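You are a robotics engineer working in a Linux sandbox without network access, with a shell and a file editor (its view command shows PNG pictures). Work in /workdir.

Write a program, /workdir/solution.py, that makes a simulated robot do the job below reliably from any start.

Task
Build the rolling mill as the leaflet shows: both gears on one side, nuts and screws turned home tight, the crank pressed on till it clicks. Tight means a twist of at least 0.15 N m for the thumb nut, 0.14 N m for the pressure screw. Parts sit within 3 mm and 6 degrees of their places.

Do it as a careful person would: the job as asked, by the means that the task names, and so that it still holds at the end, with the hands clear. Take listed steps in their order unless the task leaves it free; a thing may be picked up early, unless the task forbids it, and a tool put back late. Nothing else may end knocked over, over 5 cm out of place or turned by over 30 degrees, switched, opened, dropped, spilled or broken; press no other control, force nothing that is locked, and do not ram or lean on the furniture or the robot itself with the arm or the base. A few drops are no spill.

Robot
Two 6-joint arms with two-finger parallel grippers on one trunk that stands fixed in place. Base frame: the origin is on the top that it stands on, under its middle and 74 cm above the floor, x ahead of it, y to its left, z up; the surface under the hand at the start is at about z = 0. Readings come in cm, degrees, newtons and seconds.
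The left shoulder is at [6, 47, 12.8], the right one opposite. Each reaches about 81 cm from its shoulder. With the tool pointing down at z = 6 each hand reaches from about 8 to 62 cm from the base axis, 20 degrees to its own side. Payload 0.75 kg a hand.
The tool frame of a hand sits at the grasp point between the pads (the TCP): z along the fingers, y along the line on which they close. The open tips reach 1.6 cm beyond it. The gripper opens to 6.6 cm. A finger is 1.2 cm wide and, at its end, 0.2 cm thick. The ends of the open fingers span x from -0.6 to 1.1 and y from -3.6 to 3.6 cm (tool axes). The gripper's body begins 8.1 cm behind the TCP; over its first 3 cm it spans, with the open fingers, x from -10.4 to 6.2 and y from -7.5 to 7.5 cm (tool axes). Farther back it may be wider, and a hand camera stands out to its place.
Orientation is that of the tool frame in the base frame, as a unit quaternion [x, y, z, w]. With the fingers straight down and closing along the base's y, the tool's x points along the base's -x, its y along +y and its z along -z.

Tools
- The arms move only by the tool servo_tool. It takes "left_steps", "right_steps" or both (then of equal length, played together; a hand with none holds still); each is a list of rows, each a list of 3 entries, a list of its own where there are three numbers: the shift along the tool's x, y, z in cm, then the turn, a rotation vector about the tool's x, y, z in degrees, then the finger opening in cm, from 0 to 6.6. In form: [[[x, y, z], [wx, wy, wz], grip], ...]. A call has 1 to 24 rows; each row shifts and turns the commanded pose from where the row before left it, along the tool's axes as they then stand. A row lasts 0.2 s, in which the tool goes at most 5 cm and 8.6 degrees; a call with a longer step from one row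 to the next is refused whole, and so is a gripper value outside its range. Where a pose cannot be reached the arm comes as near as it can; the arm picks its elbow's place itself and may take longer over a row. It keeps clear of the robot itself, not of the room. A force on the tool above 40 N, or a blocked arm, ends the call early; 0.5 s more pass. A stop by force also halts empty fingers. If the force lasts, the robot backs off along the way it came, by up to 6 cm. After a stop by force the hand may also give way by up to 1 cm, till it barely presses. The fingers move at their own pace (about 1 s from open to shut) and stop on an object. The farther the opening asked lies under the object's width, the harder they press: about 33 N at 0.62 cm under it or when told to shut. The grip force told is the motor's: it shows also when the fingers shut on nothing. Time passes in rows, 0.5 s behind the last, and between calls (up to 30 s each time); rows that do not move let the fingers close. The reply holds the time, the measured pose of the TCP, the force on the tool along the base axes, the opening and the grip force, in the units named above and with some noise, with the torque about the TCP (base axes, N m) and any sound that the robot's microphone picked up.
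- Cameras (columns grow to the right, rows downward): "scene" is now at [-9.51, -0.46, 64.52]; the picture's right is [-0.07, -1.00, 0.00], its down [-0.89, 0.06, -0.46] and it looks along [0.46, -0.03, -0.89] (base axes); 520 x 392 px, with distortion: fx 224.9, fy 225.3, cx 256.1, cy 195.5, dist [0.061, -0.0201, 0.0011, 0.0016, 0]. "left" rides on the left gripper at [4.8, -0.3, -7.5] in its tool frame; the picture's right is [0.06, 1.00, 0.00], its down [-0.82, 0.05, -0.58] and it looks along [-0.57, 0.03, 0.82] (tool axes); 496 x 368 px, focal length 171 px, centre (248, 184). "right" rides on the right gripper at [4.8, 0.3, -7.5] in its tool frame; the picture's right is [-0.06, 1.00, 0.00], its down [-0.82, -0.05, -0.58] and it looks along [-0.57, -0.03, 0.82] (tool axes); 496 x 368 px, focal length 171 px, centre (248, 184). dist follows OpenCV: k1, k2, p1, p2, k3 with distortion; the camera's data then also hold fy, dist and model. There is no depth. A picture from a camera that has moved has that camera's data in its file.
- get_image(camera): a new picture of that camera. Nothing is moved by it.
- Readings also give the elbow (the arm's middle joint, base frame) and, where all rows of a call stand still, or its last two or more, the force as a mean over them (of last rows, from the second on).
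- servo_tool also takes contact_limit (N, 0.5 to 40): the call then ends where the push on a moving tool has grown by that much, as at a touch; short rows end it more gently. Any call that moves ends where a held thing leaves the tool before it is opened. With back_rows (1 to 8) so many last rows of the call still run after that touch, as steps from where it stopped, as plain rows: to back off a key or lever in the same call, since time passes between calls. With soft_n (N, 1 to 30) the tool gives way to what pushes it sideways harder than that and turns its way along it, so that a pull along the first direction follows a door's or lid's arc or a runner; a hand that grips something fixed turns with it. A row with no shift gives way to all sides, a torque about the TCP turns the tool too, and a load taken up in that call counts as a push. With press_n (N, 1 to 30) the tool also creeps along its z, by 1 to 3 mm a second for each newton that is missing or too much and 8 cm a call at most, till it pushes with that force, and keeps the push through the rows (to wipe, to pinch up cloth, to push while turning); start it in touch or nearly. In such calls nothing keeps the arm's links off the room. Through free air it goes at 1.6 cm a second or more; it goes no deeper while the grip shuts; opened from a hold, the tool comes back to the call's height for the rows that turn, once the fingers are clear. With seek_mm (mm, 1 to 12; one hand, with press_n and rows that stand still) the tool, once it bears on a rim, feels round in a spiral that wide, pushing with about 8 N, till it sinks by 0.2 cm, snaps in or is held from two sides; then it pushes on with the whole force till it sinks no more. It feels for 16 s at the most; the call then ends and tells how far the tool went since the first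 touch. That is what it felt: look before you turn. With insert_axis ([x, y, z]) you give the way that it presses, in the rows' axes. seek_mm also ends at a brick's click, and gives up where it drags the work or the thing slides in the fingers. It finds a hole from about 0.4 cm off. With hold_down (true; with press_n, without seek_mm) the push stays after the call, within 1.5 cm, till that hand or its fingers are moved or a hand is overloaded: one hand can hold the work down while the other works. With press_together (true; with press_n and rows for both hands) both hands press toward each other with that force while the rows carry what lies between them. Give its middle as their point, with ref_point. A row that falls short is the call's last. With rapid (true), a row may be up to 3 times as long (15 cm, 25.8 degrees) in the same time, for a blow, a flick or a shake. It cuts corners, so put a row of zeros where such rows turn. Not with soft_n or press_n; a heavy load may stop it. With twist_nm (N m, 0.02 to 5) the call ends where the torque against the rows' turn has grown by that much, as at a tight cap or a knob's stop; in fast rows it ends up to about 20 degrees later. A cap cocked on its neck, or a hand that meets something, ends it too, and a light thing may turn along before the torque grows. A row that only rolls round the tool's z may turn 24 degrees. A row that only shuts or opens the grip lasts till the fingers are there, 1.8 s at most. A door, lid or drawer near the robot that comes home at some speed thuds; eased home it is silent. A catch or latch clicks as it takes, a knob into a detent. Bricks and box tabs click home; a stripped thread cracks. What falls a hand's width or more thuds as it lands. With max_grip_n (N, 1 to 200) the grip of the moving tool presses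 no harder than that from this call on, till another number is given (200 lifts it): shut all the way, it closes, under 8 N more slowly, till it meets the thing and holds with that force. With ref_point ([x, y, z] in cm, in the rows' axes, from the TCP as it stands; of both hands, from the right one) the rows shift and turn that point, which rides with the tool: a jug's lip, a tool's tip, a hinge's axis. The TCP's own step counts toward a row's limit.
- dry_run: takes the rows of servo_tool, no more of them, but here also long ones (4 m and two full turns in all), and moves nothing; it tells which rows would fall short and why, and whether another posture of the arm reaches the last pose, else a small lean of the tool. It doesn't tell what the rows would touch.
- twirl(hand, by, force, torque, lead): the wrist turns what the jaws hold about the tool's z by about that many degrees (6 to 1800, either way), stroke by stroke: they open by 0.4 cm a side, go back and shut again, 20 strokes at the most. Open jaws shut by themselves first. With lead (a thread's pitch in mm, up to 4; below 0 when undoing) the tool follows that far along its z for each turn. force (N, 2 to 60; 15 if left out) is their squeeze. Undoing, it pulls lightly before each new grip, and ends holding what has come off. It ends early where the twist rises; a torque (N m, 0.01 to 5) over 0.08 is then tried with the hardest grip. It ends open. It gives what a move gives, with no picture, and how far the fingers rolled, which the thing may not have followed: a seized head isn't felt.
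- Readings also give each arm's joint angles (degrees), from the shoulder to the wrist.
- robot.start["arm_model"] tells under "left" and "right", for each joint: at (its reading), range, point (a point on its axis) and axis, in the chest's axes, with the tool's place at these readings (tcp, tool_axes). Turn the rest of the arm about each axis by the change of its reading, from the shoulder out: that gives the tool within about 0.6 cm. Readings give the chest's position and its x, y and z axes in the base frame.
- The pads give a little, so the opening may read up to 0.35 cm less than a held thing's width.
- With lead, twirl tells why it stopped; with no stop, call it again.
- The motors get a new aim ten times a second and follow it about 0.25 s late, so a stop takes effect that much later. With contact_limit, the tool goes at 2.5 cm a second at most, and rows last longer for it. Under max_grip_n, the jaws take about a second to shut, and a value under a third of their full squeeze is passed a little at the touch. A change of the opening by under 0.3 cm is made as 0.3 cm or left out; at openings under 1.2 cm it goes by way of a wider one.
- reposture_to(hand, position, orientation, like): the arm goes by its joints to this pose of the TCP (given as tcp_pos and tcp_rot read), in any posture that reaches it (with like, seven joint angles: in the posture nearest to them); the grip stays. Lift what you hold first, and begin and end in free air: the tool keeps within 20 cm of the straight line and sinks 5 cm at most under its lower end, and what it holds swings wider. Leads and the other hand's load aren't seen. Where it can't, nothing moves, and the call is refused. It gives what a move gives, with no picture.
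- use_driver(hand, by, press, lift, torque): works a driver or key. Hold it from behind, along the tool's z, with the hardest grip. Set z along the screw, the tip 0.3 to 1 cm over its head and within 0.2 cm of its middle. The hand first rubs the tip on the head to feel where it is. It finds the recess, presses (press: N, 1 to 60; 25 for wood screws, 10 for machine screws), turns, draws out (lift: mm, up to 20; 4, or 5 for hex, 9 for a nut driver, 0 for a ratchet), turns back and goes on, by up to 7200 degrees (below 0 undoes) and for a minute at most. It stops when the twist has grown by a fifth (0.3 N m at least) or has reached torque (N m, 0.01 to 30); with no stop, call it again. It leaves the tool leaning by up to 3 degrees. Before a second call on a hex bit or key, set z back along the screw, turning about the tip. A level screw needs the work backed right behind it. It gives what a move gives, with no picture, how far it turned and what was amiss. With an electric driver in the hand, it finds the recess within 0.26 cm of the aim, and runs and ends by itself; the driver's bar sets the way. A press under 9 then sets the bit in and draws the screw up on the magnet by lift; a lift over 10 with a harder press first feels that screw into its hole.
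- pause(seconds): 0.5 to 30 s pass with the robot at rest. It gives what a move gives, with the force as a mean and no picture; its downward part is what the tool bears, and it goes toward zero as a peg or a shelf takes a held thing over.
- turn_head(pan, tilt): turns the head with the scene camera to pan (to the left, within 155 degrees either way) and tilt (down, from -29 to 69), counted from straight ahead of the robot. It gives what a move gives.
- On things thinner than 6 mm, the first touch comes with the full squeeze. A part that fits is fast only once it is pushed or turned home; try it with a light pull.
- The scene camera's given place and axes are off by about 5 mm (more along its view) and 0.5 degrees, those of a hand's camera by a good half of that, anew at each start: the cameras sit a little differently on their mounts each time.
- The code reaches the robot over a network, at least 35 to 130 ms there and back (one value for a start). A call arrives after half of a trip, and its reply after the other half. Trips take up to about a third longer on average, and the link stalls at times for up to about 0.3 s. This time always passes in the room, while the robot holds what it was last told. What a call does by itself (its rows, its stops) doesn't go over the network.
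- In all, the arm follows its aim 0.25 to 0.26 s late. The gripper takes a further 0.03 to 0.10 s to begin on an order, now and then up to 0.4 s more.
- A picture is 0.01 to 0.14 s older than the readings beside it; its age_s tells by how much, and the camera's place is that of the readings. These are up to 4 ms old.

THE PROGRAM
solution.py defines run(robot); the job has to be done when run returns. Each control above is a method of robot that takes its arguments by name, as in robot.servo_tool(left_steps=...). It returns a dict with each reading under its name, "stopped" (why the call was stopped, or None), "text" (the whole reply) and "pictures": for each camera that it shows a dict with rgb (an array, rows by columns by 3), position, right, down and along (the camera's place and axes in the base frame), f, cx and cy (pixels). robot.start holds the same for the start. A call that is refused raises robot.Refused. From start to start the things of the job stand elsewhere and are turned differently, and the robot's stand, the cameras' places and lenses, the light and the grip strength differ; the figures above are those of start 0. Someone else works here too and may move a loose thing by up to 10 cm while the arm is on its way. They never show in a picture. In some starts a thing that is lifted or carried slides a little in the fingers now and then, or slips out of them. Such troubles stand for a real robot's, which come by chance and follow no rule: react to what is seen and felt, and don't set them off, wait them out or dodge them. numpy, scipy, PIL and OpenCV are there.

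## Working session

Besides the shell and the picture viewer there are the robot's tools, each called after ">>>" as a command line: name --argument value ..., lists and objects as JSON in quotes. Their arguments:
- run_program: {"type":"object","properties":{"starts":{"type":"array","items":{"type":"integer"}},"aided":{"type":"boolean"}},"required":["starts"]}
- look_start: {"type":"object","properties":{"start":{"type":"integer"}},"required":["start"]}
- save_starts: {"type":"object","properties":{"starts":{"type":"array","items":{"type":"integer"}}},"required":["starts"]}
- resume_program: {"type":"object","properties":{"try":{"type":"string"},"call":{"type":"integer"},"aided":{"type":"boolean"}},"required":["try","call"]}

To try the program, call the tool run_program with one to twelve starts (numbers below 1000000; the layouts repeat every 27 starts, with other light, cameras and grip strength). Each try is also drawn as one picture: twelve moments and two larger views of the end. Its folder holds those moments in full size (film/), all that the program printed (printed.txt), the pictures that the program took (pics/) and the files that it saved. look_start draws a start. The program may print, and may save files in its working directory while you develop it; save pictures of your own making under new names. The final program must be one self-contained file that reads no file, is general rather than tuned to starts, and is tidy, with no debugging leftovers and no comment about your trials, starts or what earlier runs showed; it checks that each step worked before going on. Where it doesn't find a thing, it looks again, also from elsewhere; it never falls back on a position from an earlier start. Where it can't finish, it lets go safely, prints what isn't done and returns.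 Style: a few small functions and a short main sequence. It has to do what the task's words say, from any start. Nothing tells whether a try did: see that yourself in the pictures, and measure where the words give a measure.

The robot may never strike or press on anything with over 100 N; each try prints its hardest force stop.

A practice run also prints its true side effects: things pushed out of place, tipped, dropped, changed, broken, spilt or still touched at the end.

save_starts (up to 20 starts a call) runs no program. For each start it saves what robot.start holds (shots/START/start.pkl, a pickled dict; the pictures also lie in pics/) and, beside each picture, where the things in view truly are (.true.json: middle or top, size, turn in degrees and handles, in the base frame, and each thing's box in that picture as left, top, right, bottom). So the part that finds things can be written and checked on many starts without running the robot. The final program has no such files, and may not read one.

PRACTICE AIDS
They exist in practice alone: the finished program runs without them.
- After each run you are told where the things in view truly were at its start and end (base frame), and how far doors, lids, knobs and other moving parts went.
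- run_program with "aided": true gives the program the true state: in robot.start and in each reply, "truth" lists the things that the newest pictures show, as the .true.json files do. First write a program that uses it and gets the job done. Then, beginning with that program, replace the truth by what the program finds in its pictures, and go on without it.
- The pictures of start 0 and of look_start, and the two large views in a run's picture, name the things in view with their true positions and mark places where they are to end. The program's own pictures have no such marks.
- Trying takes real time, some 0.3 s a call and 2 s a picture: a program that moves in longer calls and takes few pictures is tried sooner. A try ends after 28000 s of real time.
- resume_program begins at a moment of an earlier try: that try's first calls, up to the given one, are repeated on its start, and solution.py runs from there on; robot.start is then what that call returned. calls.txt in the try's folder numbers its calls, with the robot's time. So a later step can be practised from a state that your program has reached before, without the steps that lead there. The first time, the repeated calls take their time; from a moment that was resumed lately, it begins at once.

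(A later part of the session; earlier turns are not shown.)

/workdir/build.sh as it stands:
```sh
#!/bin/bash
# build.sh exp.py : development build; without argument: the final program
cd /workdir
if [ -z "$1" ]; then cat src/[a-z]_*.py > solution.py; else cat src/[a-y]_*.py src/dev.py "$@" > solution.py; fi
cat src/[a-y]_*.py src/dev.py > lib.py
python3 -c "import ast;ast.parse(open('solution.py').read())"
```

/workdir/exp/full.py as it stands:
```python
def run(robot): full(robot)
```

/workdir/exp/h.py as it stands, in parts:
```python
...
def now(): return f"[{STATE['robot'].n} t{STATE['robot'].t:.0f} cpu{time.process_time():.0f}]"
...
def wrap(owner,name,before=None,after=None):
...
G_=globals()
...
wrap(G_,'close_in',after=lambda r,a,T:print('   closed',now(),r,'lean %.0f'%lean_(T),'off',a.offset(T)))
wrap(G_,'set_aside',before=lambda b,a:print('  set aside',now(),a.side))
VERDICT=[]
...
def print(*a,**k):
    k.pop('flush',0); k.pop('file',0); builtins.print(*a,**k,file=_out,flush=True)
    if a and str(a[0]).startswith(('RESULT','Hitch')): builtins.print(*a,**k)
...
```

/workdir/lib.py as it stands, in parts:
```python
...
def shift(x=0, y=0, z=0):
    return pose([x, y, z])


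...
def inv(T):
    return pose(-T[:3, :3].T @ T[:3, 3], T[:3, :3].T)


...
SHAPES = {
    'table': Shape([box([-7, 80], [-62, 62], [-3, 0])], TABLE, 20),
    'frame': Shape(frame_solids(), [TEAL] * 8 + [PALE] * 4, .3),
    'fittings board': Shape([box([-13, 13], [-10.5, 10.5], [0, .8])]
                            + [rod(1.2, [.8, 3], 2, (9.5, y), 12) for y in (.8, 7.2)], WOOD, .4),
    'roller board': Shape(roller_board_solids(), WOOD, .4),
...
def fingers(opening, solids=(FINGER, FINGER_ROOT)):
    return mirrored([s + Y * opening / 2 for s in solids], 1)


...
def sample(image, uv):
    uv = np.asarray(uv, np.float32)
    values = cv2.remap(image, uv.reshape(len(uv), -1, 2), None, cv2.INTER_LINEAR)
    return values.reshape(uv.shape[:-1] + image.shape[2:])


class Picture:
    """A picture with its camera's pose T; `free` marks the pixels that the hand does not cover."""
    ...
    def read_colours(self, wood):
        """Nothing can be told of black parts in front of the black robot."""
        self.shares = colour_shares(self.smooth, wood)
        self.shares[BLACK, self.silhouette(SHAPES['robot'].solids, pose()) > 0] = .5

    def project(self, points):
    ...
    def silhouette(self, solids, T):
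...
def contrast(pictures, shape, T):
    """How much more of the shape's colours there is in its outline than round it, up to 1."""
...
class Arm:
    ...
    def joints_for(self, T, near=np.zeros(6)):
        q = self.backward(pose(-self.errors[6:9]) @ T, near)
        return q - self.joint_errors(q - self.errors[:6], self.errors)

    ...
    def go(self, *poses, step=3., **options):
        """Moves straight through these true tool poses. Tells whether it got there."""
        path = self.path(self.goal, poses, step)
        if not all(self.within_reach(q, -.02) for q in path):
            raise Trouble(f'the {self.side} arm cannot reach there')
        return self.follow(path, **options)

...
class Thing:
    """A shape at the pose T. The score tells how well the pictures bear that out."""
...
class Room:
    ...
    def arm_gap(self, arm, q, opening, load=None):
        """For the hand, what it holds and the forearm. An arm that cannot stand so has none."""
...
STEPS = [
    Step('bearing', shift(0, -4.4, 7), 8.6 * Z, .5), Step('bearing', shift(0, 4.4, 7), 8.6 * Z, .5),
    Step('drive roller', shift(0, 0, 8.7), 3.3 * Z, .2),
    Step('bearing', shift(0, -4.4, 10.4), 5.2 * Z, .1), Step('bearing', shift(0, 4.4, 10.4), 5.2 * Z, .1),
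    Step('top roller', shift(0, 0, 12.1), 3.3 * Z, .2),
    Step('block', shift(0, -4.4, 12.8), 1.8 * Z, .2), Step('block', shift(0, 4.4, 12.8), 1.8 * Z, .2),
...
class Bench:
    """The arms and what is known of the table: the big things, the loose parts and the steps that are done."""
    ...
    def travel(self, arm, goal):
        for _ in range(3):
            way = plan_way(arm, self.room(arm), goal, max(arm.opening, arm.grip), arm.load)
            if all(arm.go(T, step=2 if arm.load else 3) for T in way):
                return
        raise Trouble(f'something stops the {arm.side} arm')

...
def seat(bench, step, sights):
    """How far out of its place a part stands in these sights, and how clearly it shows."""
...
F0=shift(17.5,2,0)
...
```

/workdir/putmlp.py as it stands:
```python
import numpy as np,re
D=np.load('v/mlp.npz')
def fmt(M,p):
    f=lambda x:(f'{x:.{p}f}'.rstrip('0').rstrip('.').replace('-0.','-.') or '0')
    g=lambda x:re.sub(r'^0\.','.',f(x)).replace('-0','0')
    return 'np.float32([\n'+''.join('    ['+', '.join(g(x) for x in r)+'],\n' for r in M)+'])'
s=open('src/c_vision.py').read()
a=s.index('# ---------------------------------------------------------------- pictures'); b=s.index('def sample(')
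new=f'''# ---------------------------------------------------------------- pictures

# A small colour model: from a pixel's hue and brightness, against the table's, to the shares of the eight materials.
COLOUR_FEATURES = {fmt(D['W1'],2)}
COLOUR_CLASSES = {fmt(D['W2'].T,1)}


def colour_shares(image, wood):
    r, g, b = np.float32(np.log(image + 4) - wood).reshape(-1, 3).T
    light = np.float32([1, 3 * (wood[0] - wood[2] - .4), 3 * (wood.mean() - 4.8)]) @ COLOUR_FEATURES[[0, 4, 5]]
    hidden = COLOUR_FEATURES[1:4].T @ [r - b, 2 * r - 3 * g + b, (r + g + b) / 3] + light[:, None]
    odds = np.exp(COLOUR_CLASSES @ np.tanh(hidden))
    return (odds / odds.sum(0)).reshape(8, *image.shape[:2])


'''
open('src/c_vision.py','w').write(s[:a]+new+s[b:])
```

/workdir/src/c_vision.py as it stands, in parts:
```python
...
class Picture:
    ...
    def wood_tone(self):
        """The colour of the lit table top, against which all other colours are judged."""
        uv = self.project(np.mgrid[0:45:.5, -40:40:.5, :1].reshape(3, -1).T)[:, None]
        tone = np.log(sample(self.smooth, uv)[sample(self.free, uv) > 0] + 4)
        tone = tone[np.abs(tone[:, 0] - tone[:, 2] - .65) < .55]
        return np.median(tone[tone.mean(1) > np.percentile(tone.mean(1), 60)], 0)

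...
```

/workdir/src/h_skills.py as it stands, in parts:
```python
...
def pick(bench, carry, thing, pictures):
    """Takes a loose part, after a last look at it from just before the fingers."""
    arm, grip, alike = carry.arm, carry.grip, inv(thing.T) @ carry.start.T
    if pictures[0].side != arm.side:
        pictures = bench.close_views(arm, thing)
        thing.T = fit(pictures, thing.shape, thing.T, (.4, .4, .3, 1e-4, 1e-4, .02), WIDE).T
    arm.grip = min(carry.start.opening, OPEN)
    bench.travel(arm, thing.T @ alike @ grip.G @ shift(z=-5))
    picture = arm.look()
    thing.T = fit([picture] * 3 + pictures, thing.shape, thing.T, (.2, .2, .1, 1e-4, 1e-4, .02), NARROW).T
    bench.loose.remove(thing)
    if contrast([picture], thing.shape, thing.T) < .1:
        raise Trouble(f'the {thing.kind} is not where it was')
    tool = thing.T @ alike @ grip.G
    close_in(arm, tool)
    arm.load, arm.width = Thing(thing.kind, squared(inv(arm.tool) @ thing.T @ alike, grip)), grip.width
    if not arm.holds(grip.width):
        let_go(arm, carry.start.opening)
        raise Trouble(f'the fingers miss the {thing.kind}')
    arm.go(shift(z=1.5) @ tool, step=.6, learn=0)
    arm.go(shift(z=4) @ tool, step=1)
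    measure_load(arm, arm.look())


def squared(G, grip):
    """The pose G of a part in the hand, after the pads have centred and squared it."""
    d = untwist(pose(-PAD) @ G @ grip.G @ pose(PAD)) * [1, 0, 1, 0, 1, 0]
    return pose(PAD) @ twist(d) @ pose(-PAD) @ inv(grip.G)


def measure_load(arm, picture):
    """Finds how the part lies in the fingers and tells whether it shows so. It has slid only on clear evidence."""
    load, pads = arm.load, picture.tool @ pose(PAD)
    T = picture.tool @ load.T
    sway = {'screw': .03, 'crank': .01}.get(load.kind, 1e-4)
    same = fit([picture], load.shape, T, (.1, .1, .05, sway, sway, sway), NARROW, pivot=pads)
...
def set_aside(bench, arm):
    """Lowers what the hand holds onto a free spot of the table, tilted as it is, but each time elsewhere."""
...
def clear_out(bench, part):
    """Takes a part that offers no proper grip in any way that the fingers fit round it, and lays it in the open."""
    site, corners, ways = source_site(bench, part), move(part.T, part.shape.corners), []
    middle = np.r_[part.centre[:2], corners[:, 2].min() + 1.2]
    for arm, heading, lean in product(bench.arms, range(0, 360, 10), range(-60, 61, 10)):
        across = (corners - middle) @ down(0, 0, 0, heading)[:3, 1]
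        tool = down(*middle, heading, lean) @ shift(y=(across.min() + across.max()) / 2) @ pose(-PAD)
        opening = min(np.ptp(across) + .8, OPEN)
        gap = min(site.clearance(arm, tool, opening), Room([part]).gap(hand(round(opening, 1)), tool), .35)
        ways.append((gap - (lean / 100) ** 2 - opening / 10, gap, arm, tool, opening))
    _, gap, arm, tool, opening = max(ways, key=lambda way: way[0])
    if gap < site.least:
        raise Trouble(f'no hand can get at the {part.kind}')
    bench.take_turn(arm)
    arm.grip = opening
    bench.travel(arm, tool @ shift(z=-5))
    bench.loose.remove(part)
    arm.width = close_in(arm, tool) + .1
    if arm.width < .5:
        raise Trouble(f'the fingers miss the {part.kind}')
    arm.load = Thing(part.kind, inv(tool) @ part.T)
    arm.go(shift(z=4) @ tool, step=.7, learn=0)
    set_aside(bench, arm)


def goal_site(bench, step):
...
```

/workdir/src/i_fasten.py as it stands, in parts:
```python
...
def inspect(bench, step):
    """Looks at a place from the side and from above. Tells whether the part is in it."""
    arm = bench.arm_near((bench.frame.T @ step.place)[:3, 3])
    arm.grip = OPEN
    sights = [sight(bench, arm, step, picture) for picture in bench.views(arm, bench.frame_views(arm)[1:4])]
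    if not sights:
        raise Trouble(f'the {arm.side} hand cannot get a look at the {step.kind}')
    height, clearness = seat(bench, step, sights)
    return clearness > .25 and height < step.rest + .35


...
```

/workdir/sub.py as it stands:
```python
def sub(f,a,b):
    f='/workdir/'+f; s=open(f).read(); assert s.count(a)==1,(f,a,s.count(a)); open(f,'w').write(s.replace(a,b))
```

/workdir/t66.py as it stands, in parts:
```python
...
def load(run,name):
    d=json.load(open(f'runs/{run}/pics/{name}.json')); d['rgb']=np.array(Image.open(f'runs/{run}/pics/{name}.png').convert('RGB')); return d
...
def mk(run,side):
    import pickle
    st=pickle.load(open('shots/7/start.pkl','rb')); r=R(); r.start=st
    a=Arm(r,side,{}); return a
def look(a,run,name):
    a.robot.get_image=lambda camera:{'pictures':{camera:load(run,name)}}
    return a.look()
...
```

```bash
cd /workdir && for f in runs/04[0-9]_*/log.txt runs/05*/log.txt; do grep -n -B6 -A8 "^Hitch.*has slipped" $f | grep -E "pick |Hitch|survey|heard|load " | cut -c1-260 | sed "s|^|${f:5:12} |"; done | head -120
```

```text
046_start12/ 112-   load [366 t674 cpu139] moved [-0.06 -0.03  0.01  0.    0.    0.  ] est [29.99  4.63  4.94] tilt 0.3 TRUE [29.9, 4.6, 5.1] 0 -164.0
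046_start12/ 114-   ! [367 t677 cpu140] servo_tool stopped in row 8 (left hand): the held thing left the tool; the commanded pose is now the measured one heard: thud | stopped in row 8 (left hand): the held thing left the tool; the commanded pose is now the measured one
046_start12/ 117:Hitch: the bearing has slipped
046_start12/ 122-survey [399 t729 cpu147] cra[ 21.4 -29.5   2. ]0.55 bri[19.5 32.4  1.5]0.64 top[12.4 25.2  2.9]0.47 nut[ 17.8 -21.2   1.6]0.74 nut[  3.4 -11.8   1.1]0.57 blo[ 11.7 -23.2   1.8]0.48 blo[  9.8 -28.3   2.1]0.45 scr[ 33.  -27.8   1.7]0.50 scr[ 25.9 -21.3   2.3
046_start12/ 124-  pick [408 t748 cpu151] left bearing lean 30>60 cost 12.6 to [ 4. 10.  0.]
046_start12/ 390-   load [1215 t2282 cpu463] moved [ 0.06 -0.01 -0.04 -0.05  0.11  0.03] est [ 21.24 -29.52   5.91] tilt 90.0 TRUE [21.5, -29.3, 5.9] 90 0.0
046_start12/ 395:Hitch: the crank has slipped
046_start12/ 398-survey [1249 t2336 cpu470]
046_start12/ 399-survey [1298 t2418 cpu479]
046_start12/ 400-survey [1332 t2469 cpu483]
046_start12/ 401-survey [1355 t2505 cpu485]
046_start12/ 402-survey [1381 t2545 cpu488] cra[18.5 -7.   3.3]0.33
046_start16/ 35-   load [177 t332 cpu95] moved [ 0.05 -0.04  0.02 -0.   -0.    0.  ] est [29.93  2.23  5.15] tilt 0.8 TRUE [30.0, 2.1, 5.2] 1 -7.0
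046_start16/ 40:Hitch: the bearing has slipped
046_start16/ 46-  pick [193 t365 cpu105] right bearing lean 0>0 cost 0.7 to [30.  2.  0.]
046_start16/ 48-   load [202 t379 cpu105] moved [-0.02 -0.06 -0.02  0.    0.    0.  ] est [  6.31 -25.48   6.42] tilt 0.4 TRUE [6.2, -25.4, 6.5] 0 180.0
046_start19/ 7-  pick [80 t176 cpu78] right bearing lean 0>0 cost 0.4 to [17.5  -2.27  7.5 ]
046_start19/ 10-   TROUBLE in pick [91 t194 cpu78] the bearing has slipped
046_start19/ 13:Hitch: the bearing has slipped
046_start19/ 19-  pick [106 t224 cpu84] right bearing lean 0>0 cost 0.4 to [17.5  -2.27  7.5 ]
046_start19/ 21-   load [115 t234 cpu85] moved [-0.09  0.08 -0.    0.    0.   -0.  ] est [  1.89 -17.67   6.49] tilt 0.5 TRUE [2.0, -17.9, 6.4] 0 93.0
046_start19/ 327-   load [1127 t2002 cpu261] moved [-0.04  0.04 -0.03  0.14  0.17 -0.3 ] est [ 21.68 -29.67   5.9 ] tilt 89.9 TRUE [21.8, -29.7, 5.9] 90 3.0
046_start19/ 332:Hitch: the crank has slipped
046_start19/ 335-survey [1155 t2047 cpu267] cra[ 19.9 -21.1   3.1]0.61
046_start19/ 337-  pick [1162 t2066 cpu271] right crank lean 2>30 cost 2.0 to [17.5  -4.17  8.65]
046_start19/ 339-   load [1171 t2078 cpu271] moved [ 0.01  0.01 -0.03  0.23  0.33 -0.27] est [ 19.76 -21.26   6.78] tilt 90.3 TRUE [19.8, -21.4, 6.7] 90 -8.0
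046_start21/ 280-   load [824 t1439 cpu218] moved [-0.09  0.08  0.01  0.   -0.    0.  ] est [29.87 -8.37  4.7 ] tilt 0.8 TRUE [29.8, -8.3, 4.6] 1 116.0
046_start21/ 285:Hitch: the nut has slipped
046_start21/ 291-  pick [840 t1471 cpu227] right nut lean 10>10 cost 0.7 to [20.06 -2.42 17.5 ]
046_start21/ 293-   load [849 t1480 cpu227] moved [-0.05  0.08 -0.    0.   -0.    0.  ] est [ 19.   -16.83   5.6 ] tilt 0.4 TRUE [18.9, -16.6, 5.6] 0 133.0
046_start23/ 7-  pick [82 t182 cpu79] right bearing lean 0>0 cost 0.4 to [17.47 -2.45  7.5 ]
046_start23/ 10-   TROUBLE in pick [91 t200 cpu80] the bearing has slipped
046_start23/ 13:Hitch: the bearing has slipped
046_start23/ 19-  pick [107 t233 cpu85] right bearing lean 0>0 cost 0.4 to [17.47 -2.45  7.5 ]
046_start23/ 21-   load [116 t244 cpu86] moved [-0.19  0.02 -0.04 -0.    0.    0.  ] est [  3.99 -24.09   6.93] tilt 1.0 TRUE [3.8, -23.8, 7.0] 1 -146.0
048_start18/ 89-   TROUBLE in pick [312 t586 cpu128] the bearing has slipped
048_start18/ 92:Hitch: the bearing has slipped
048_start18/ 97-survey [349 t643 cpu136] cra[ 21.4 -29.4   2. ]0.65 bri[20.2 34.   1.5]0.69 top[13.1 25.7  2.9]0.49 nut[ 19.8 -23.2   1.6]0.76 nut[ 15.1 -11.6   1.1]0.49 blo[ 11.7 -23.1   2. ]0.64 blo[  3.3 -30.3   2. ]0.60 scr[ 39.1 -28.1   1.7]0.65 scr[ 24.  -13.6   2.4]
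048_start18/ 99-  pick [357 t663 cpu139] right bearing lean 17>20 cost 2.3 to [17.53 -2.48 10.5 ]
048_start25/ 305-   load [818 t1431 cpu228] moved [ 0.11 -0.   -0.63  0.   -2.   -0.  ] est [14.87  6.32 18.44] tilt 1.9 TRUE [14.9, 6.4, 18.3] 0 89.0
048_start25/ 311:Hitch: the nut has slipped
051_start55/ 136-  pick [451 t777 cpu115] right block lean 0>0 cost 0.7 to [17.47 -2.4  13.  ]
051_start55/ 139-   TROUBLE in pick [459 t790 cpu115] the block has slipped
051_start55/ 142:Hitch: the block has slipped
051_start55/ 148-  pick [475 t828 cpu121] right block lean 0>0 cost 0.9 to [17.47 -2.4  13.  ]
051_start55/ 150-   load [484 t839 cpu121] moved [ 0.08 -0.06 -0.07 -0.   -0.   -0.  ] est [ 11.05 -30.58   5.9 ] tilt 0.6 TRUE [10.9, -30.5, 6.0] 0 -90.0
```

```bash
cd /workdir && cat > t68.py <<'E'
from t66 import *
import os,glob
def tone(self,grid,q=60):
    uv = self.project(grid.reshape(3, -1).T)[:, None]
    tone = np.log(sample(self.smooth, uv)[sample(self.free, uv) > 0] + 4)
    tone = tone[np.abs(tone[:, 0] - tone[:, 2] - .65) < .55]
    return np.median(tone[tone.mean(1) > np.percentile(tone.mean(1), q)], 0),len(tone)
for run in sorted(glob.glob('runs/05[23]_start*')):
    run=run[5:]
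    for side in ('left','right','scene'):
        names=sorted((f[:-4] for f in os.listdir(f'runs/{run}/pics') if f.endswith(side+'.png')),key=lambda s:int(s.split('_')[0]))[1:]
        if side=='scene': p=Picture(load(run,names[0]))
        else: p=look(mk(run,side),run,names[0])
        s=''
        for g in (np.mgrid[0:45:.5, -40:40:.5, :1],np.mgrid[0:32:.5, -40:40:.5, :1],np.mgrid[0:32:.5, -55:55:.5, :1]):
            w,n=tone(p,g); s+=' | %.2f rb %.2f g %.2f n%d'%(w.mean(),w[0]-w[2],2*w[0]-3*w[1]+w[2],n)
        print(run,side[:1],s)
E
python3 t68.py; grep -n "wood" putmlp.py t*.py | head -30
```

```text
052_start100 l  | 4.76 rb 0.51 g 0.14 n3976 | 4.77 rb 0.52 g 0.12 n2934 | 4.81 rb 0.50 g 0.12 n3398
052_start100 r  | 4.64 rb 0.53 g 0.13 n4654 | 4.53 rb 0.58 g 0.14 n3177 | 4.59 rb 0.55 g 0.14 n3590
052_start100 s  | 4.54 rb 0.46 g 0.04 n10560 | 4.50 rb 0.47 g 0.05 n8087 | 4.53 rb 0.45 g 0.04 n10086
052_start101 l  | 5.04 rb 0.43 g 0.05 n5292 | 5.00 rb 0.46 g 0.07 n3181 | 4.98 rb 0.49 g 0.05 n3645
052_start101 r  | 4.91 rb 0.43 g -0.02 n4997 | 4.74 rb 0.57 g 0.02 n3098 | 4.83 rb 0.47 g 0.00 n3563
052_start101 s  | 4.91 rb 0.50 g 0.03 n12632 | 4.85 rb 0.52 g 0.04 n8575 | 4.85 rb 0.52 g 0.04 n12393
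052_start102 l  | 4.81 rb 0.39 g 0.01 n4269 | 4.82 rb 0.40 g 0.02 n2803 | 4.79 rb 0.41 g 0.04 n3253
052_start102 r  | 4.79 rb 0.39 g 0.03 n4675 | 4.70 rb 0.50 g 0.07 n3281 | 4.70 rb 0.47 g 0.08 n3710
052_start102 s  | 4.68 rb 0.45 g 0.06 n11799 | 4.65 rb 0.46 g 0.08 n8272 | 4.62 rb 0.47 g 0.08 n11133
052_start103 l  | 4.90 rb 0.39 g -0.02 n4887 | 4.87 rb 0.43 g -0.03 n3160 | 4.85 rb 0.44 g -0.03 n3634
052_start103 r  | 4.74 rb 0.48 g 0.02 n5146 | 4.61 rb 0.62 g 0.03 n3184 | 4.64 rb 0.59 g 0.04 n3606
052_start103 s  | 4.79 rb 0.42 g -0.06 n11767 | 4.77 rb 0.43 g -0.05 n8416 | 4.73 rb 0.46 g -0.03 n11783
052_start104 l  | 4.91 rb 0.32 g 0.05 n3968 | 4.91 rb 0.33 g 0.04 n2997 | 4.89 rb 0.34 g 0.05 n3468
052_start104 r  | 5.02 rb 0.36 g 0.04 n4986 | 4.91 rb 0.45 g 0.06 n3239 | 4.96 rb 0.39 g 0.08 n3669
052_start104 s  | 5.04 rb 0.29 g -0.02 n11004 | 5.01 rb 0.30 g -0.00 n8231 | 5.02 rb 0.30 g -0.01 n10379
052_start105 l  | 4.58 rb 0.43 g 0.10 n5153 | 4.51 rb 0.52 g 0.07 n3172 | 4.54 rb 0.53 g 0.05 n3612
052_start105 r  | 4.68 rb 0.55 g 0.05 n5342 | 4.49 rb 0.67 g 0.07 n3202 | 4.61 rb 0.61 g 0.07 n3643
052_start105 s  | 4.69 rb 0.61 g 0.06 n12468 | 4.59 rb 0.64 g 0.06 n8381 | 4.62 rb 0.65 g 0.05 n11941
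052_start106 l  | 4.89 rb 0.38 g 0.06 n4488 | 4.88 rb 0.39 g 0.07 n2848 | 4.86 rb 0.40 g 0.07 n3279
052_start106 r  | 4.91 rb 0.39 g 0.06 n4614 | 4.86 rb 0.45 g 0.08 n3066 | 4.87 rb 0.42 g 0.08 n3514
052_start106 s  | 4.90 rb 0.40 g 0.05 n12205 | 4.88 rb 0.40 g 0.06 n8465 | 4.86 rb 0.41 g 0.06 n11730
052_start107 l  | 4.85 rb 0.32 g 0.12 n5034 | 4.73 rb 0.52 g 0.14 n2980 | 4.71 rb 0.53 g 0.13 n3439
052_start107 r  | 4.86 rb 0.53 g 0.16 n5469 | 4.77 rb 0.60 g 0.17 n3402 | 4.79 rb 0.58 g 0.17 n3838
052_start107 s  | 4.65 rb 0.45 g 0.05 n10900 | 4.64 rb 0.46 g 0.06 n8330 | 4.63 rb 0.47 g 0.06 n10903
053_start108 l  | 4.85 rb 0.33 g 0.11 n3679 | 4.84 rb 0.33 g 0.11 n2732 | 4.82 rb 0.34 g 0.12 n3187
053_start108 r  | 4.80 rb 0.31 g 0.09 n5012 | 4.72 rb 0.34 g 0.12 n3218 | 4.71 rb 0.34 g 0.12 n3653
053_start108 s  | 4.83 rb 0.28 g 0.05 n10802 | 4.80 rb 0.27 g 0.06 n8056 | 4.78 rb 0.28 g 0.07 n10060
053_start109 l  | 4.68 rb 0.50 g 0.13 n4816 | 4.66 rb 0.52 g 0.13 n3246 | 4.68 rb 0.52 g 0.12 n3717
053_start109 r  | 4.82 rb 0.52 g 0.14 n4908 | 4.64 rb 0.58 g 0.17 n2897 | 4.68 rb 0.56 g 0.16 n3317
053_start109 s  | 4.78 rb 0.46 g 0.02 n11410 | 4.72 rb 0.48 g 0.04 n8191 | 4.74 rb 0.47 g 0.04 n10340
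053_start110 l  | 4.72 rb 0.54 g 0.01 n5285 | 4.70 rb 0.55 g 0.02 n3190 | 4.69 rb 0.57 g 0.01 n3656
053_start110 r  | 4.83 rb 0.45 g 0.06 n5289 | 4.69 rb 0.59 g 0.09 n3292 | 4.73 rb 0.56 g 0.08 n3726
053_start110 s  | 4.79 rb 0.53 g 0.02 n12158 | 4.75 rb 0.54 g 0.02 n8311 | 4.74 rb 0.54 g 0.03 n11070
053_start111 l  | 5.15 rb 0.37 g -0.04 n4759 | 5.13 rb 0.39 g -0.03 n3086 | 5.12 rb 0.40 g -0.03 n3545
053_start111 r  | 5.04 rb 0.42 g 0.03 n5491 | 4.98 rb 0.50 g 0.06 n3415 | 4.97 rb 0.52 g 0.08 n3847
053_start111 s  | 4.92 rb 0.41 g 0.01 n12628 | 4.90 rb 0.42 g 0.02 n8575 | 4.84 rb 0.45 g 0.07 n12205
053_start112 l  | 4.73 rb 0.46 g 0.10 n4819 | 4.73 rb 0.45 g 0.11 n3213 | 4.72 rb 0.46 g 0.11 n3691
053_start112 r  | 4.57 rb 0.45 g 0.03 n4037 | 4.43 rb 0.52 g 0.06 n3183 | 4.53 rb 0.46 g 0.04 n3619
053_start112 s  | 4.61 rb 0.51 g 0.11 n11101 | 4.58 rb 0.52 g 0.12 n8216 | 4.60 rb 0.52 g 0.11 n10601
053_start113 l  | 4.91 rb 0.40 g 0.01 n5141 | 4.91 rb 0.41 g 0.02 n3276 | 4.90 rb 0.42 g 0.01 n3737
053_start113 r  | 4.90 rb 0.41 g -0.00 n4524 | 4.83 rb 0.52 g 0.04 n3153 | 4.84 rb 0.49 g 0.04 n3578
053_start113 s  | 4.94 rb 0.40 g -0.00 n11349 | 4.94 rb 0.40 g 0.01 n8365 | 4.91 rb 0.41 g 0.02 n11030
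053_start114 l  | 4.84 rb 0.26 g 0.08 n4509 | 4.72 rb 0.44 g 0.07 n2719 | 4.70 rb 0.45 g 0.07 n3170
053_start114 r  | 4.95 rb 0.41 g 0.04 n5306 | 4.76 rb 0.57 g 0.13 n3239 | 4.89 rb 0.46 g 0.06 n3693
053_start114 s  | 4.91 rb 0.51 g 0.11 n12663 | 4.82 rb 0.57 g 0.16 n8669 | 4.83 rb 0.56 g 0.15 n12495
053_start115 l  | 4.99 rb 0.20 g 0.09 n4970 | 4.76 rb 0.54 g 0.07 n2966 | 4.76 rb 0.55 g 0.07 n3421
053_start115 r  | 4.78 rb 0.53 g 0.11 n5049 | 4.64 rb 0.61 g 0.12 n3053 | 4.71 rb 0.58 g 0.12 n3499
053_start115 s  | 4.58 rb 0.46 g 0.00 n10623 | 4.55 rb 0.47 g 0.01 n8024 | 4.57 rb 0.46 g 0.01 n10060
putmlp.py:16:def colour_shares(image, wood):
putmlp.py:17:    r, g, b = np.float32(np.log(image + 4) - wood).reshape(-1, 3).T
putmlp.py:18:    light = np.float32([1, 3 * (wood[0] - wood[2] - .4), 3 * (wood.mean() - 4.8)]) @ COLOUR_FEATURES[[0, 4, 5]]
t14.py:31:            lum=np.log(p.smooth+4).mean(-1)-p.wood.mean(); lab[(lum<-.9)&((lab==TABLE)|(lab==8))]=-1
t14.py:33:        lum=l.mean(-1)-p.wood.mean(); lab[(lab==8)&((lum<0)|(l[...,0]-l[...,2]>.5))]=-1
t14.py:36:            XS.append(np.c_[l[m],np.tile(p.wood,(m.sum(),1))]); YS.append(np.full(m.sum(),PALE if c==8 else c)); NS.append(np.full(m.sum(),n))
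t23.py:6:    S.shares=colour_shares(S.smooth,S.wood)
t45.py:7:    p.free=cv2.erode(1-cov,np.ones((5,5),np.uint8),borderValue=0); p.read_colours(e['wood']); return p
t6.py:3:def wood(p):
t6.py:17:    for p,ref in [(d['right'][i],wood(d['right'][3])) for i in idx]+[(d['left'][2],wood(d['left'][2])),(s,wood(s))]:
t66.py:17:    a.find_mount(); print(a.wood, show(inv(a.told_mount)@a.mount))
t67.py:11:            a.wood=None; p=look(a,run,nm); W.append(a.wood)
```

```bash
cd /workdir && cat t45.py | head -30; ls runs/*/log.pkl | wc -l; ls runs | tail -60 | tr '\n' ' '
```

```text
from lib import *
import sys
def pic(e):
    p=Picture(dict(right=X,down=Y,along=Z,position=[0,0,0],rgb=cv2.imdecode(e['jpg'],1),f=e['f'][0],cx=e['c'][0]+.5,cy=e['c'][1]+.5))
    p.T,p.tool=e['T'],e['tool']
    cov=p.silhouette(fingers(e['opening']),p.T@inv(e['mount'])); cov[310:]=1
    p.free=cv2.erode(1-cov,np.ones((5,5),np.uint8),borderValue=0); p.read_colours(e['wood']); return p
D=pickle.load(open('v/loads.pkl','rb'))
if __name__=='__main__':
    R={}
    for e in D:
        p=pic(e); sh=SHAPES[e['kind']]; f=fit([p],sh,e['est'],(.02,.02,.02,1e-4,1e-4,1e-4),(1,))
        R.setdefault(e['kind'],[]).append((f.match,f.evidence,contrast([p],sh,e['est']),e['run'],e['n']))
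    for k,r in R.items():
        a=np.array([x[:3] for x in r],float); print(k,len(r),'match',np.percentile(a[:,0],[0,5,25,50,90]),'evid',np.percentile(a[:,1],[0,5,25,50,90]),'contrast',np.percentile(a[:,2],[0,5,25,50,90]))
        for x in sorted(r)[:4]: print('    %.2f %.2f %.2f'%x[:3],*x[3:])
75
036_start7 037_start7 038_start10 038_start14 038_start15 038_start17 038_start18 038_start22 038_start5 038_start8 039_start10 040_start10 041_start10 042_start18 043_start18 044_start18 045_start10 046_start12 046_start16 046_start19 046_start20 046_start21 046_start23 046_start24 046_start9 047_start12 048_start10 048_start14 048_start18 048_start22 048_start25 048_start26 048_start30 048_start34 049_start25 050_start25 051_start54 051_start55 051_start56 051_start58 051_start65 051_start67 051_start69 051_start71 052_start100 052_start101 052_start102 052_start103 052_start104 052_start105 052_start106 052_start107 053_start108 053_start109 053_start110 053_start111 053_start112 053_start113 053_start114 053_start115 
```

```bash
cd /workdir && cat > t69.py <<'E'
from lib import *
import sys,glob,collections
def tone(self,xmax,ymax,q):
    uv = self.project(np.mgrid[0:xmax:.5, -ymax:ymax:.5, :1].reshape(3, -1).T)[:, None]
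    tone = np.log(sample(self.smooth, uv)[sample(self.free, uv) > 0] + 4)
    tone = tone[np.abs(tone[:, 0] - tone[:, 2] - .65) < .55]
    return np.median(tone[tone.mean(1) > np.percentile(tone.mean(1), q)], 0)
def pic(e,wood=None):
    p=Picture(dict(right=X,down=Y,along=Z,position=[0,0,0],rgb=cv2.imdecode(e['jpg'],1),f=e['f'][0],cx=e['c'][0]+.5,cy=e['c'][1]+.5))
    p.T,p.tool=e['T'],e['tool']
    cov=p.silhouette(fingers(e['opening']),p.T@inv(e['mount'])); cov[310:]=1
    p.free=cv2.erode(1-cov,np.ones((5,5),np.uint8),borderValue=0); p.read_colours(e['wood'] if wood is None else wood); return p
if __name__=='__main__':
  D=collections.defaultdict(list)
  for f in sorted(glob.glob('runs/04[68]_*/log.pkl')+glob.glob('runs/051_*/log.pkl')):
    L=pickle.load(open(f,'rb')); first={}
    for e in L: first.setdefault(e['side'],e)
    W={s:[e['wood'],tone(pic(e),32,55,70)] for s,e in first.items()}
    for i,e in enumerate(L):
        if e['tag'] in('examine','seat','load'):
            kind,T=e['items'][-1]
            if e['tag']=='seat':   # the pose is in the corrected frame
                F=[t for k,t in e['items'] if 'frame' in k][-1]
            P=[pic(e,w) for w in W[e['side']]]
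            D[kind,e['tag']].append([contrast([p],SHAPES[kind],T) for p in P])
  for k in sorted(D):
    v=np.array(D[k]); print(k,len(v),'old',np.percentile(v[:,0],[0,5,25,50]).round(2),'new',np.percentile(v[:,1],[0,5,25,50]).round(2),'diff',np.percentile(v[:,1]-v[:,0],[0,50,100]).round(2))
E
time python3 t69.py
```

```text
('bearing', 'examine') 155 old [0.48 0.58 0.65 0.71] new [0.48 0.58 0.64 0.7 ] diff [-0.06 -0.01  0.03]
('bearing', 'load') 199 old [0.42 0.54 0.64 0.71] new [0.41 0.51 0.61 0.7 ] diff [-0.13 -0.01  0.04]
('bearing', 'seat') 107 old [-0.    0.02  0.2   0.26] new [-0.    0.02  0.2   0.26] diff [-0.04 -0.    0.02]
('block', 'examine') 77 old [0.56 0.67 0.72 0.74] new [0.57 0.67 0.72 0.74] diff [-0.02 -0.    0.11]
('block', 'load') 101 old [0.47 0.7  0.8  0.82] new [0.38 0.7  0.8  0.82] diff [-0.09 -0.    0.07]
('block', 'seat') 54 old [-0.02  0.13  0.52  0.58] new [-0.01  0.13  0.52  0.58] diff [-0.02 -0.    0.05]
('bridge', 'examine') 24 old [0.82 0.83 0.85 0.88] new [0.83 0.84 0.85 0.88] diff [-0.    0.    0.02]
('bridge', 'load') 24 old [0.77 0.78 0.86 0.88] new [0.78 0.78 0.87 0.88] diff [-0.    0.    0.01]
('bridge', 'seat') 24 old [0.67 0.67 0.7  0.71] new [0.67 0.68 0.7  0.71] diff [-0.   -0.    0.01]
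('crank', 'examine') 26 old [0.71 0.72 0.77 0.79] new [0.7  0.71 0.77 0.78] diff [-0.01 -0.    0.01]
('crank', 'load') 26 old [0.72 0.72 0.78 0.8 ] new [0.72 0.74 0.77 0.79] diff [-0.03 -0.    0.03]
('drive roller', 'examine') 24 old [0.35 0.37 0.51 0.66] new [0.34 0.38 0.5  0.66] diff [-0.03 -0.    0.22]
('drive roller', 'load') 24 old [0.4  0.43 0.57 0.61] new [0.4  0.41 0.57 0.62] diff [-0.02 -0.    0.06]
('drive roller', 'seat') 24 old [0.39 0.41 0.46 0.54] new [0.39 0.43 0.46 0.54] diff [-0.01  0.    0.13]
('nut', 'examine') 72 old [0.6  0.66 0.75 0.81] new [0.62 0.67 0.76 0.81] diff [-0.01  0.    0.02]
('nut', 'load') 83 old [0.13 0.53 0.62 0.7 ] new [0.16 0.54 0.63 0.7 ] diff [-0.06  0.    0.04]
('nut', 'seat') 452 old [-0.1   0.57  0.67  0.71] new [-0.1   0.57  0.67  0.72] diff [-0.02  0.    0.02]
('screw', 'examine') 60 old [0.2  0.44 0.54 0.62] new [0.17 0.45 0.52 0.61] diff [-0.05 -0.    0.1 ]
('screw', 'load') 71 old [0.06 0.25 0.47 0.66] new [0.06 0.26 0.47 0.66] diff [-0.04 -0.    0.07]
('screw', 'seat') 338 old [-0.06  0.5   0.61  0.64] new [-0.05  0.5   0.6   0.64] diff [-0.14 -0.    0.04]
('top roller', 'examine') 24 old [0.43 0.45 0.57 0.66] new [0.42 0.45 0.59 0.71] diff [-0.01 -0.    0.17]
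('top roller', 'load') 24 old [0.39 0.48 0.54 0.6 ] new [0.39 0.46 0.56 0.6 ] diff [-0.02 -0.    0.14]
('top roller', 'seat') 24 old [0.33 0.43 0.51 0.52] new [0.33 0.44 0.51 0.53] diff [-0.01 -0.    0.08]
real	0m40.016s
user	1m18.115s
sys	0m0.690s
```

```bash
cd /workdir && cat > t70.py <<'E'
from t69 import *
D=collections.defaultdict(list)
for f in sorted(glob.glob('runs/04[68]_*/log.pkl')+glob.glob('runs/051_*/log.pkl')):
    L=pickle.load(open(f,'rb')); first={}
    for e in L: first.setdefault(e['side'],e)
    W={s:tone(pic(e),32,55,70) for s,e in first.items()}
    for i,e in enumerate(L):
        if e['tag']=='seat' and e['side']=='left' and e['step'] in (2,3,5,6) and L[i-1]['tag']==L[i-2]['tag']=='sight':
            k={2:2,3:2,5:5,6:5}[e['step']]
            b=Bench.__new__(Bench); b.fixtures={'frame':Thing('frame',F0)}; b.done=STEPS[:k+1]
            S=[(pic(x,W['left']),[t for kk,t in x['items'] if 'frame' in kk][-1]) for x in L[i-2:i+1]]
            D[STEPS[k].kind,e['step'] in(3,6)].append(seat(b,STEPS[k],S))
for k in sorted(D):
    v=np.array(D[k]); print(k,len(v),'c',np.sort(v[:,1]).round(2),'h',v[:,0].round(1))
E
time python3 t70.py
```

```text
('drive roller', False) 27 c [-0.09 -0.08 -0.08 -0.08 -0.07 -0.07 -0.07 -0.07 -0.07 -0.06 -0.06 -0.06 -0.06 -0.06 -0.06 -0.06 -0.05 -0.05 -0.05 -0.05 -0.05 -0.05 -0.05 -0.04 -0.04 -0.04 -0.03] h [2.1 2.9 2.  0.5 2.  1.9 2.1 1.  1.6 2.3 1.  1.6 1.5 2.3 0.5 2.9 2.2 1.6 1.1 2.2 1.8 1.7 2.2 1.6 0.5 2.  1.9]
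('drive roller', True) 24 c [0.39 0.43 0.43 0.45 0.46 0.47 0.47 0.48 0.49 0.49 0.5  0.51 0.51 0.51 0.51 0.52 0.52 0.53 0.53 0.54 0.54 0.56 0.56 0.57] h [-0.2 -0.2 -0.2 -0.2 -0.2 -0.1 -0.2 -0.2 -0.2 -0.2 -0.2 -0.2 -0.2 -0.2 -0.1 -0.2 -0.2 -0.2 -0.1 -0.2 -0.2 -0.2 -0.1 -0.2]
('top roller', False) 28 c [-0.03 -0.    0.01  0.01  0.01  0.02  0.02  0.02  0.02  0.02  0.02  0.02  0.02  0.03  0.03  0.03  0.03  0.03  0.03  0.03  0.04  0.04  0.04  0.06  0.1   0.1   0.15  0.15] h [-0.1  1.7  1.8  1.8  1.7  1.9  1.8 -0.2  1.6  1.7  1.7 -0.1  1.7  1.5  1.7  1.7  2.1  1.8  1.7 -0.2  2.   2.   1.7  1.6  2.2  1.7  1.7  1.7]
('top roller', True) 24 c [0.29 0.33 0.36 0.37 0.37 0.37 0.37 0.38 0.39 0.4  0.4  0.4  0.4  0.41 0.41 0.41 0.42 0.42 0.43 0.44 0.44 0.45 0.46 0.47] h [-0.1 -0.1 -0.1 -0.1 -0.1 -0.2 -0.1 -0.2 -0.1 -0.2 -0.1 -0.1 -0.2 -0.1 -0.1 -0.1 -0.2 -0.1 -0.1 -0.1 -0.2 -0.1 -0.1 -0.2]
real	1m17.122s
user	1m29.966s
sys	0m0.317s
```

```bash
cd /workdir && cat > ed.py <<'E'
from sub import sub
sub('src/c_vision.py','''        """The colour of the lit table top, against which all other colours are judged."""
        uv = self.project(np.mgrid[0:45:.5, -40:40:.5, :1].reshape(3, -1).T)[:, None]
''','''        """The colour of the lit table top in front of the leaflet, against which all other colours are judged."""
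        uv = self.project(np.mgrid[0:32:.5, -55:55:.5, :1].reshape(3, -1).T)[:, None]
''')
sub('src/c_vision.py','np.percentile(tone.mean(1), 60)','np.percentile(tone.mean(1), 70)')
sub('src/i_fasten.py','clearness > .25','clearness > .2')
sub('src/h_skills.py','''    measure_load(arm, arm.look())


def squared(''','''    measure_load(arm, arm.look())
    draw_inward(bench, arm)


def draw_inward(bench, arm):
    """A part from the table's rear is carried low toward its middle, not high along its edge."""
    room, tool = bench.room(arm), arm.tool
    for up, out in product((2, 4, 6), (0, 5, 10)) if tool[0, 3] < 14 else ():
        T = shift(20 - tool[0, 3], out * np.sign(tool[1, 3]), up) @ tool
        if room.arm_gap(arm, arm.joints_for(T), arm.opening, arm.load) > 1.3:
            return bench.travel(arm, T)


def squared(''')
sub('src/h_skills.py','''    arm.go(shift(z=4) @ tool, step=.7, learn=0)
    set_aside(bench, arm)
''','''    arm.go(shift(z=4) @ tool, step=.7, learn=0)
    draw_inward(bench, arm)
    set_aside(bench, arm)
''')
E
python3 ed.py && ./build.sh && python3 t66.py; cat exp/dry.py | head -60
```

```text
[5.02 4.82 4.49] [-0.01 -0.08  0.02 -0.04 -0.02  0.11]
['000_left', '004_left', '007_left', '009_left', '012_left', '015_left', '017_left', '020_left', '075_left', '077_left']
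007_left 0.75613886
009_left 0.7460655
012_left 0.7271156
015_left 0.6619993
017_left 0.6895476
020_left 0.6200892
(np.float64(-0.14798364180572854), np.float64(0.3710231964795678))
   0.1905536093775383 (np.float32(0.34523404), np.float32(0.10175024))
   0.39562188332500214 (np.float32(0.47773105), np.float32(0.12657711))
   0.454581273241495 (np.float32(0.6287941), np.float32(0.34312338))
(np.float64(-0.09873412134792225), np.float64(0.328983167314101))
   0.17055625124881013 (np.float32(0.36434275), np.float32(0.078710996))
   0.35945791457331966 (np.float32(0.46287808), np.float32(0.13393945))
   0.38232302651522065 (np.float32(0.62273234), np.float32(0.35492647))
def run(robot):
    b=Bench(robot); out=[]
    rng=np.random.default_rng(1)
    arm=b.arms[1]
    arm.go(down(12,-24,16,0))
    for op,n in ((3.6,260),(6.6,60),(1.,60)):
        arm.set_grip(op); k=0
        while k<n:
            az=np.radians(rng.uniform(40,120)); u=np.array([np.cos(az),np.sin(az),0]); z=rng.uniform(1.7,4) if rng.random()<.6 else rng.uniform(4,11)
            R=turn(*(np.cross(Z,u)*rng.uniform(-10,45)+u*rng.normal(0,10)))@down(0,0,0,rng.uniform(-180,180))
            P=lambda r:pose([6,-47,z]+u*r)@R
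            def d(T):
                p=move(T,hand(op).skin)-[6,-47,0]; return np.maximum(norm(p[:,:2])-11.5,p[:,2]-8).min()
            r=next((r for r in np.arange(22,8,-.2) if d(P(r))<0),None)
            if r is None: continue
            path=[arm.joints_for(P(x)) for x in [r+6]+list(np.arange(r+2.5,r-1.8,-.2))]
            if not all(arm.within_reach(q) for q in path): continue
            rows=[];Q=arm.forward(arm.aim)
            for qq in path:
                e=untwist(inv(Q)@arm.forward(qq)); Q=arm.forward(qq); rows.append([e[:3].tolist(),np.degrees(e[3:]).tolist(),op])
            k+=1
            try: r=robot.dry_run(right_steps=rows)
            except robot.Refused as e: print('refused',e); continue
            out.append((op,path,r['text']))
    T=arm.forward(arm.aim); print(show(T),arm.reply['text'])
    for k in range(3):
        t=arm.reply['t']; arm.go(down(20,-24+3*k,16,20*k)); T=arm.forward(arm.aim); print('before',np.degrees(arm.q-arm.aim),arm.reply['t'])
        arm.note(robot.reposture_to(hand='right',position=T[:3,3].tolist(),orientation=Rotation.from_matrix(T[:3,:3]).as_quat().tolist(),like=arm.reply['right_joint angles']))
        print('after',np.degrees(arm.q-arm.aim),arm.reply['t'],said(arm.reply))
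    pickle.dump(out,open('dry.pkl','wb'))
```

```bash
cd /workdir && python3 - <<'E'
from sub import sub
sub('exp/h.py',"wrap(G_,'set_aside',","wrap(G_,'plan_way',after=lambda r,a,room,goal,o,load:load and print('   way',now(),a.tool[:3,3].round(0),*[T[:3,3].round(0) for T in r]))\nwrap(G_,'set_aside',")
E
./build.sh exp/h.py exp/full.py
```

```text
(no output)
```

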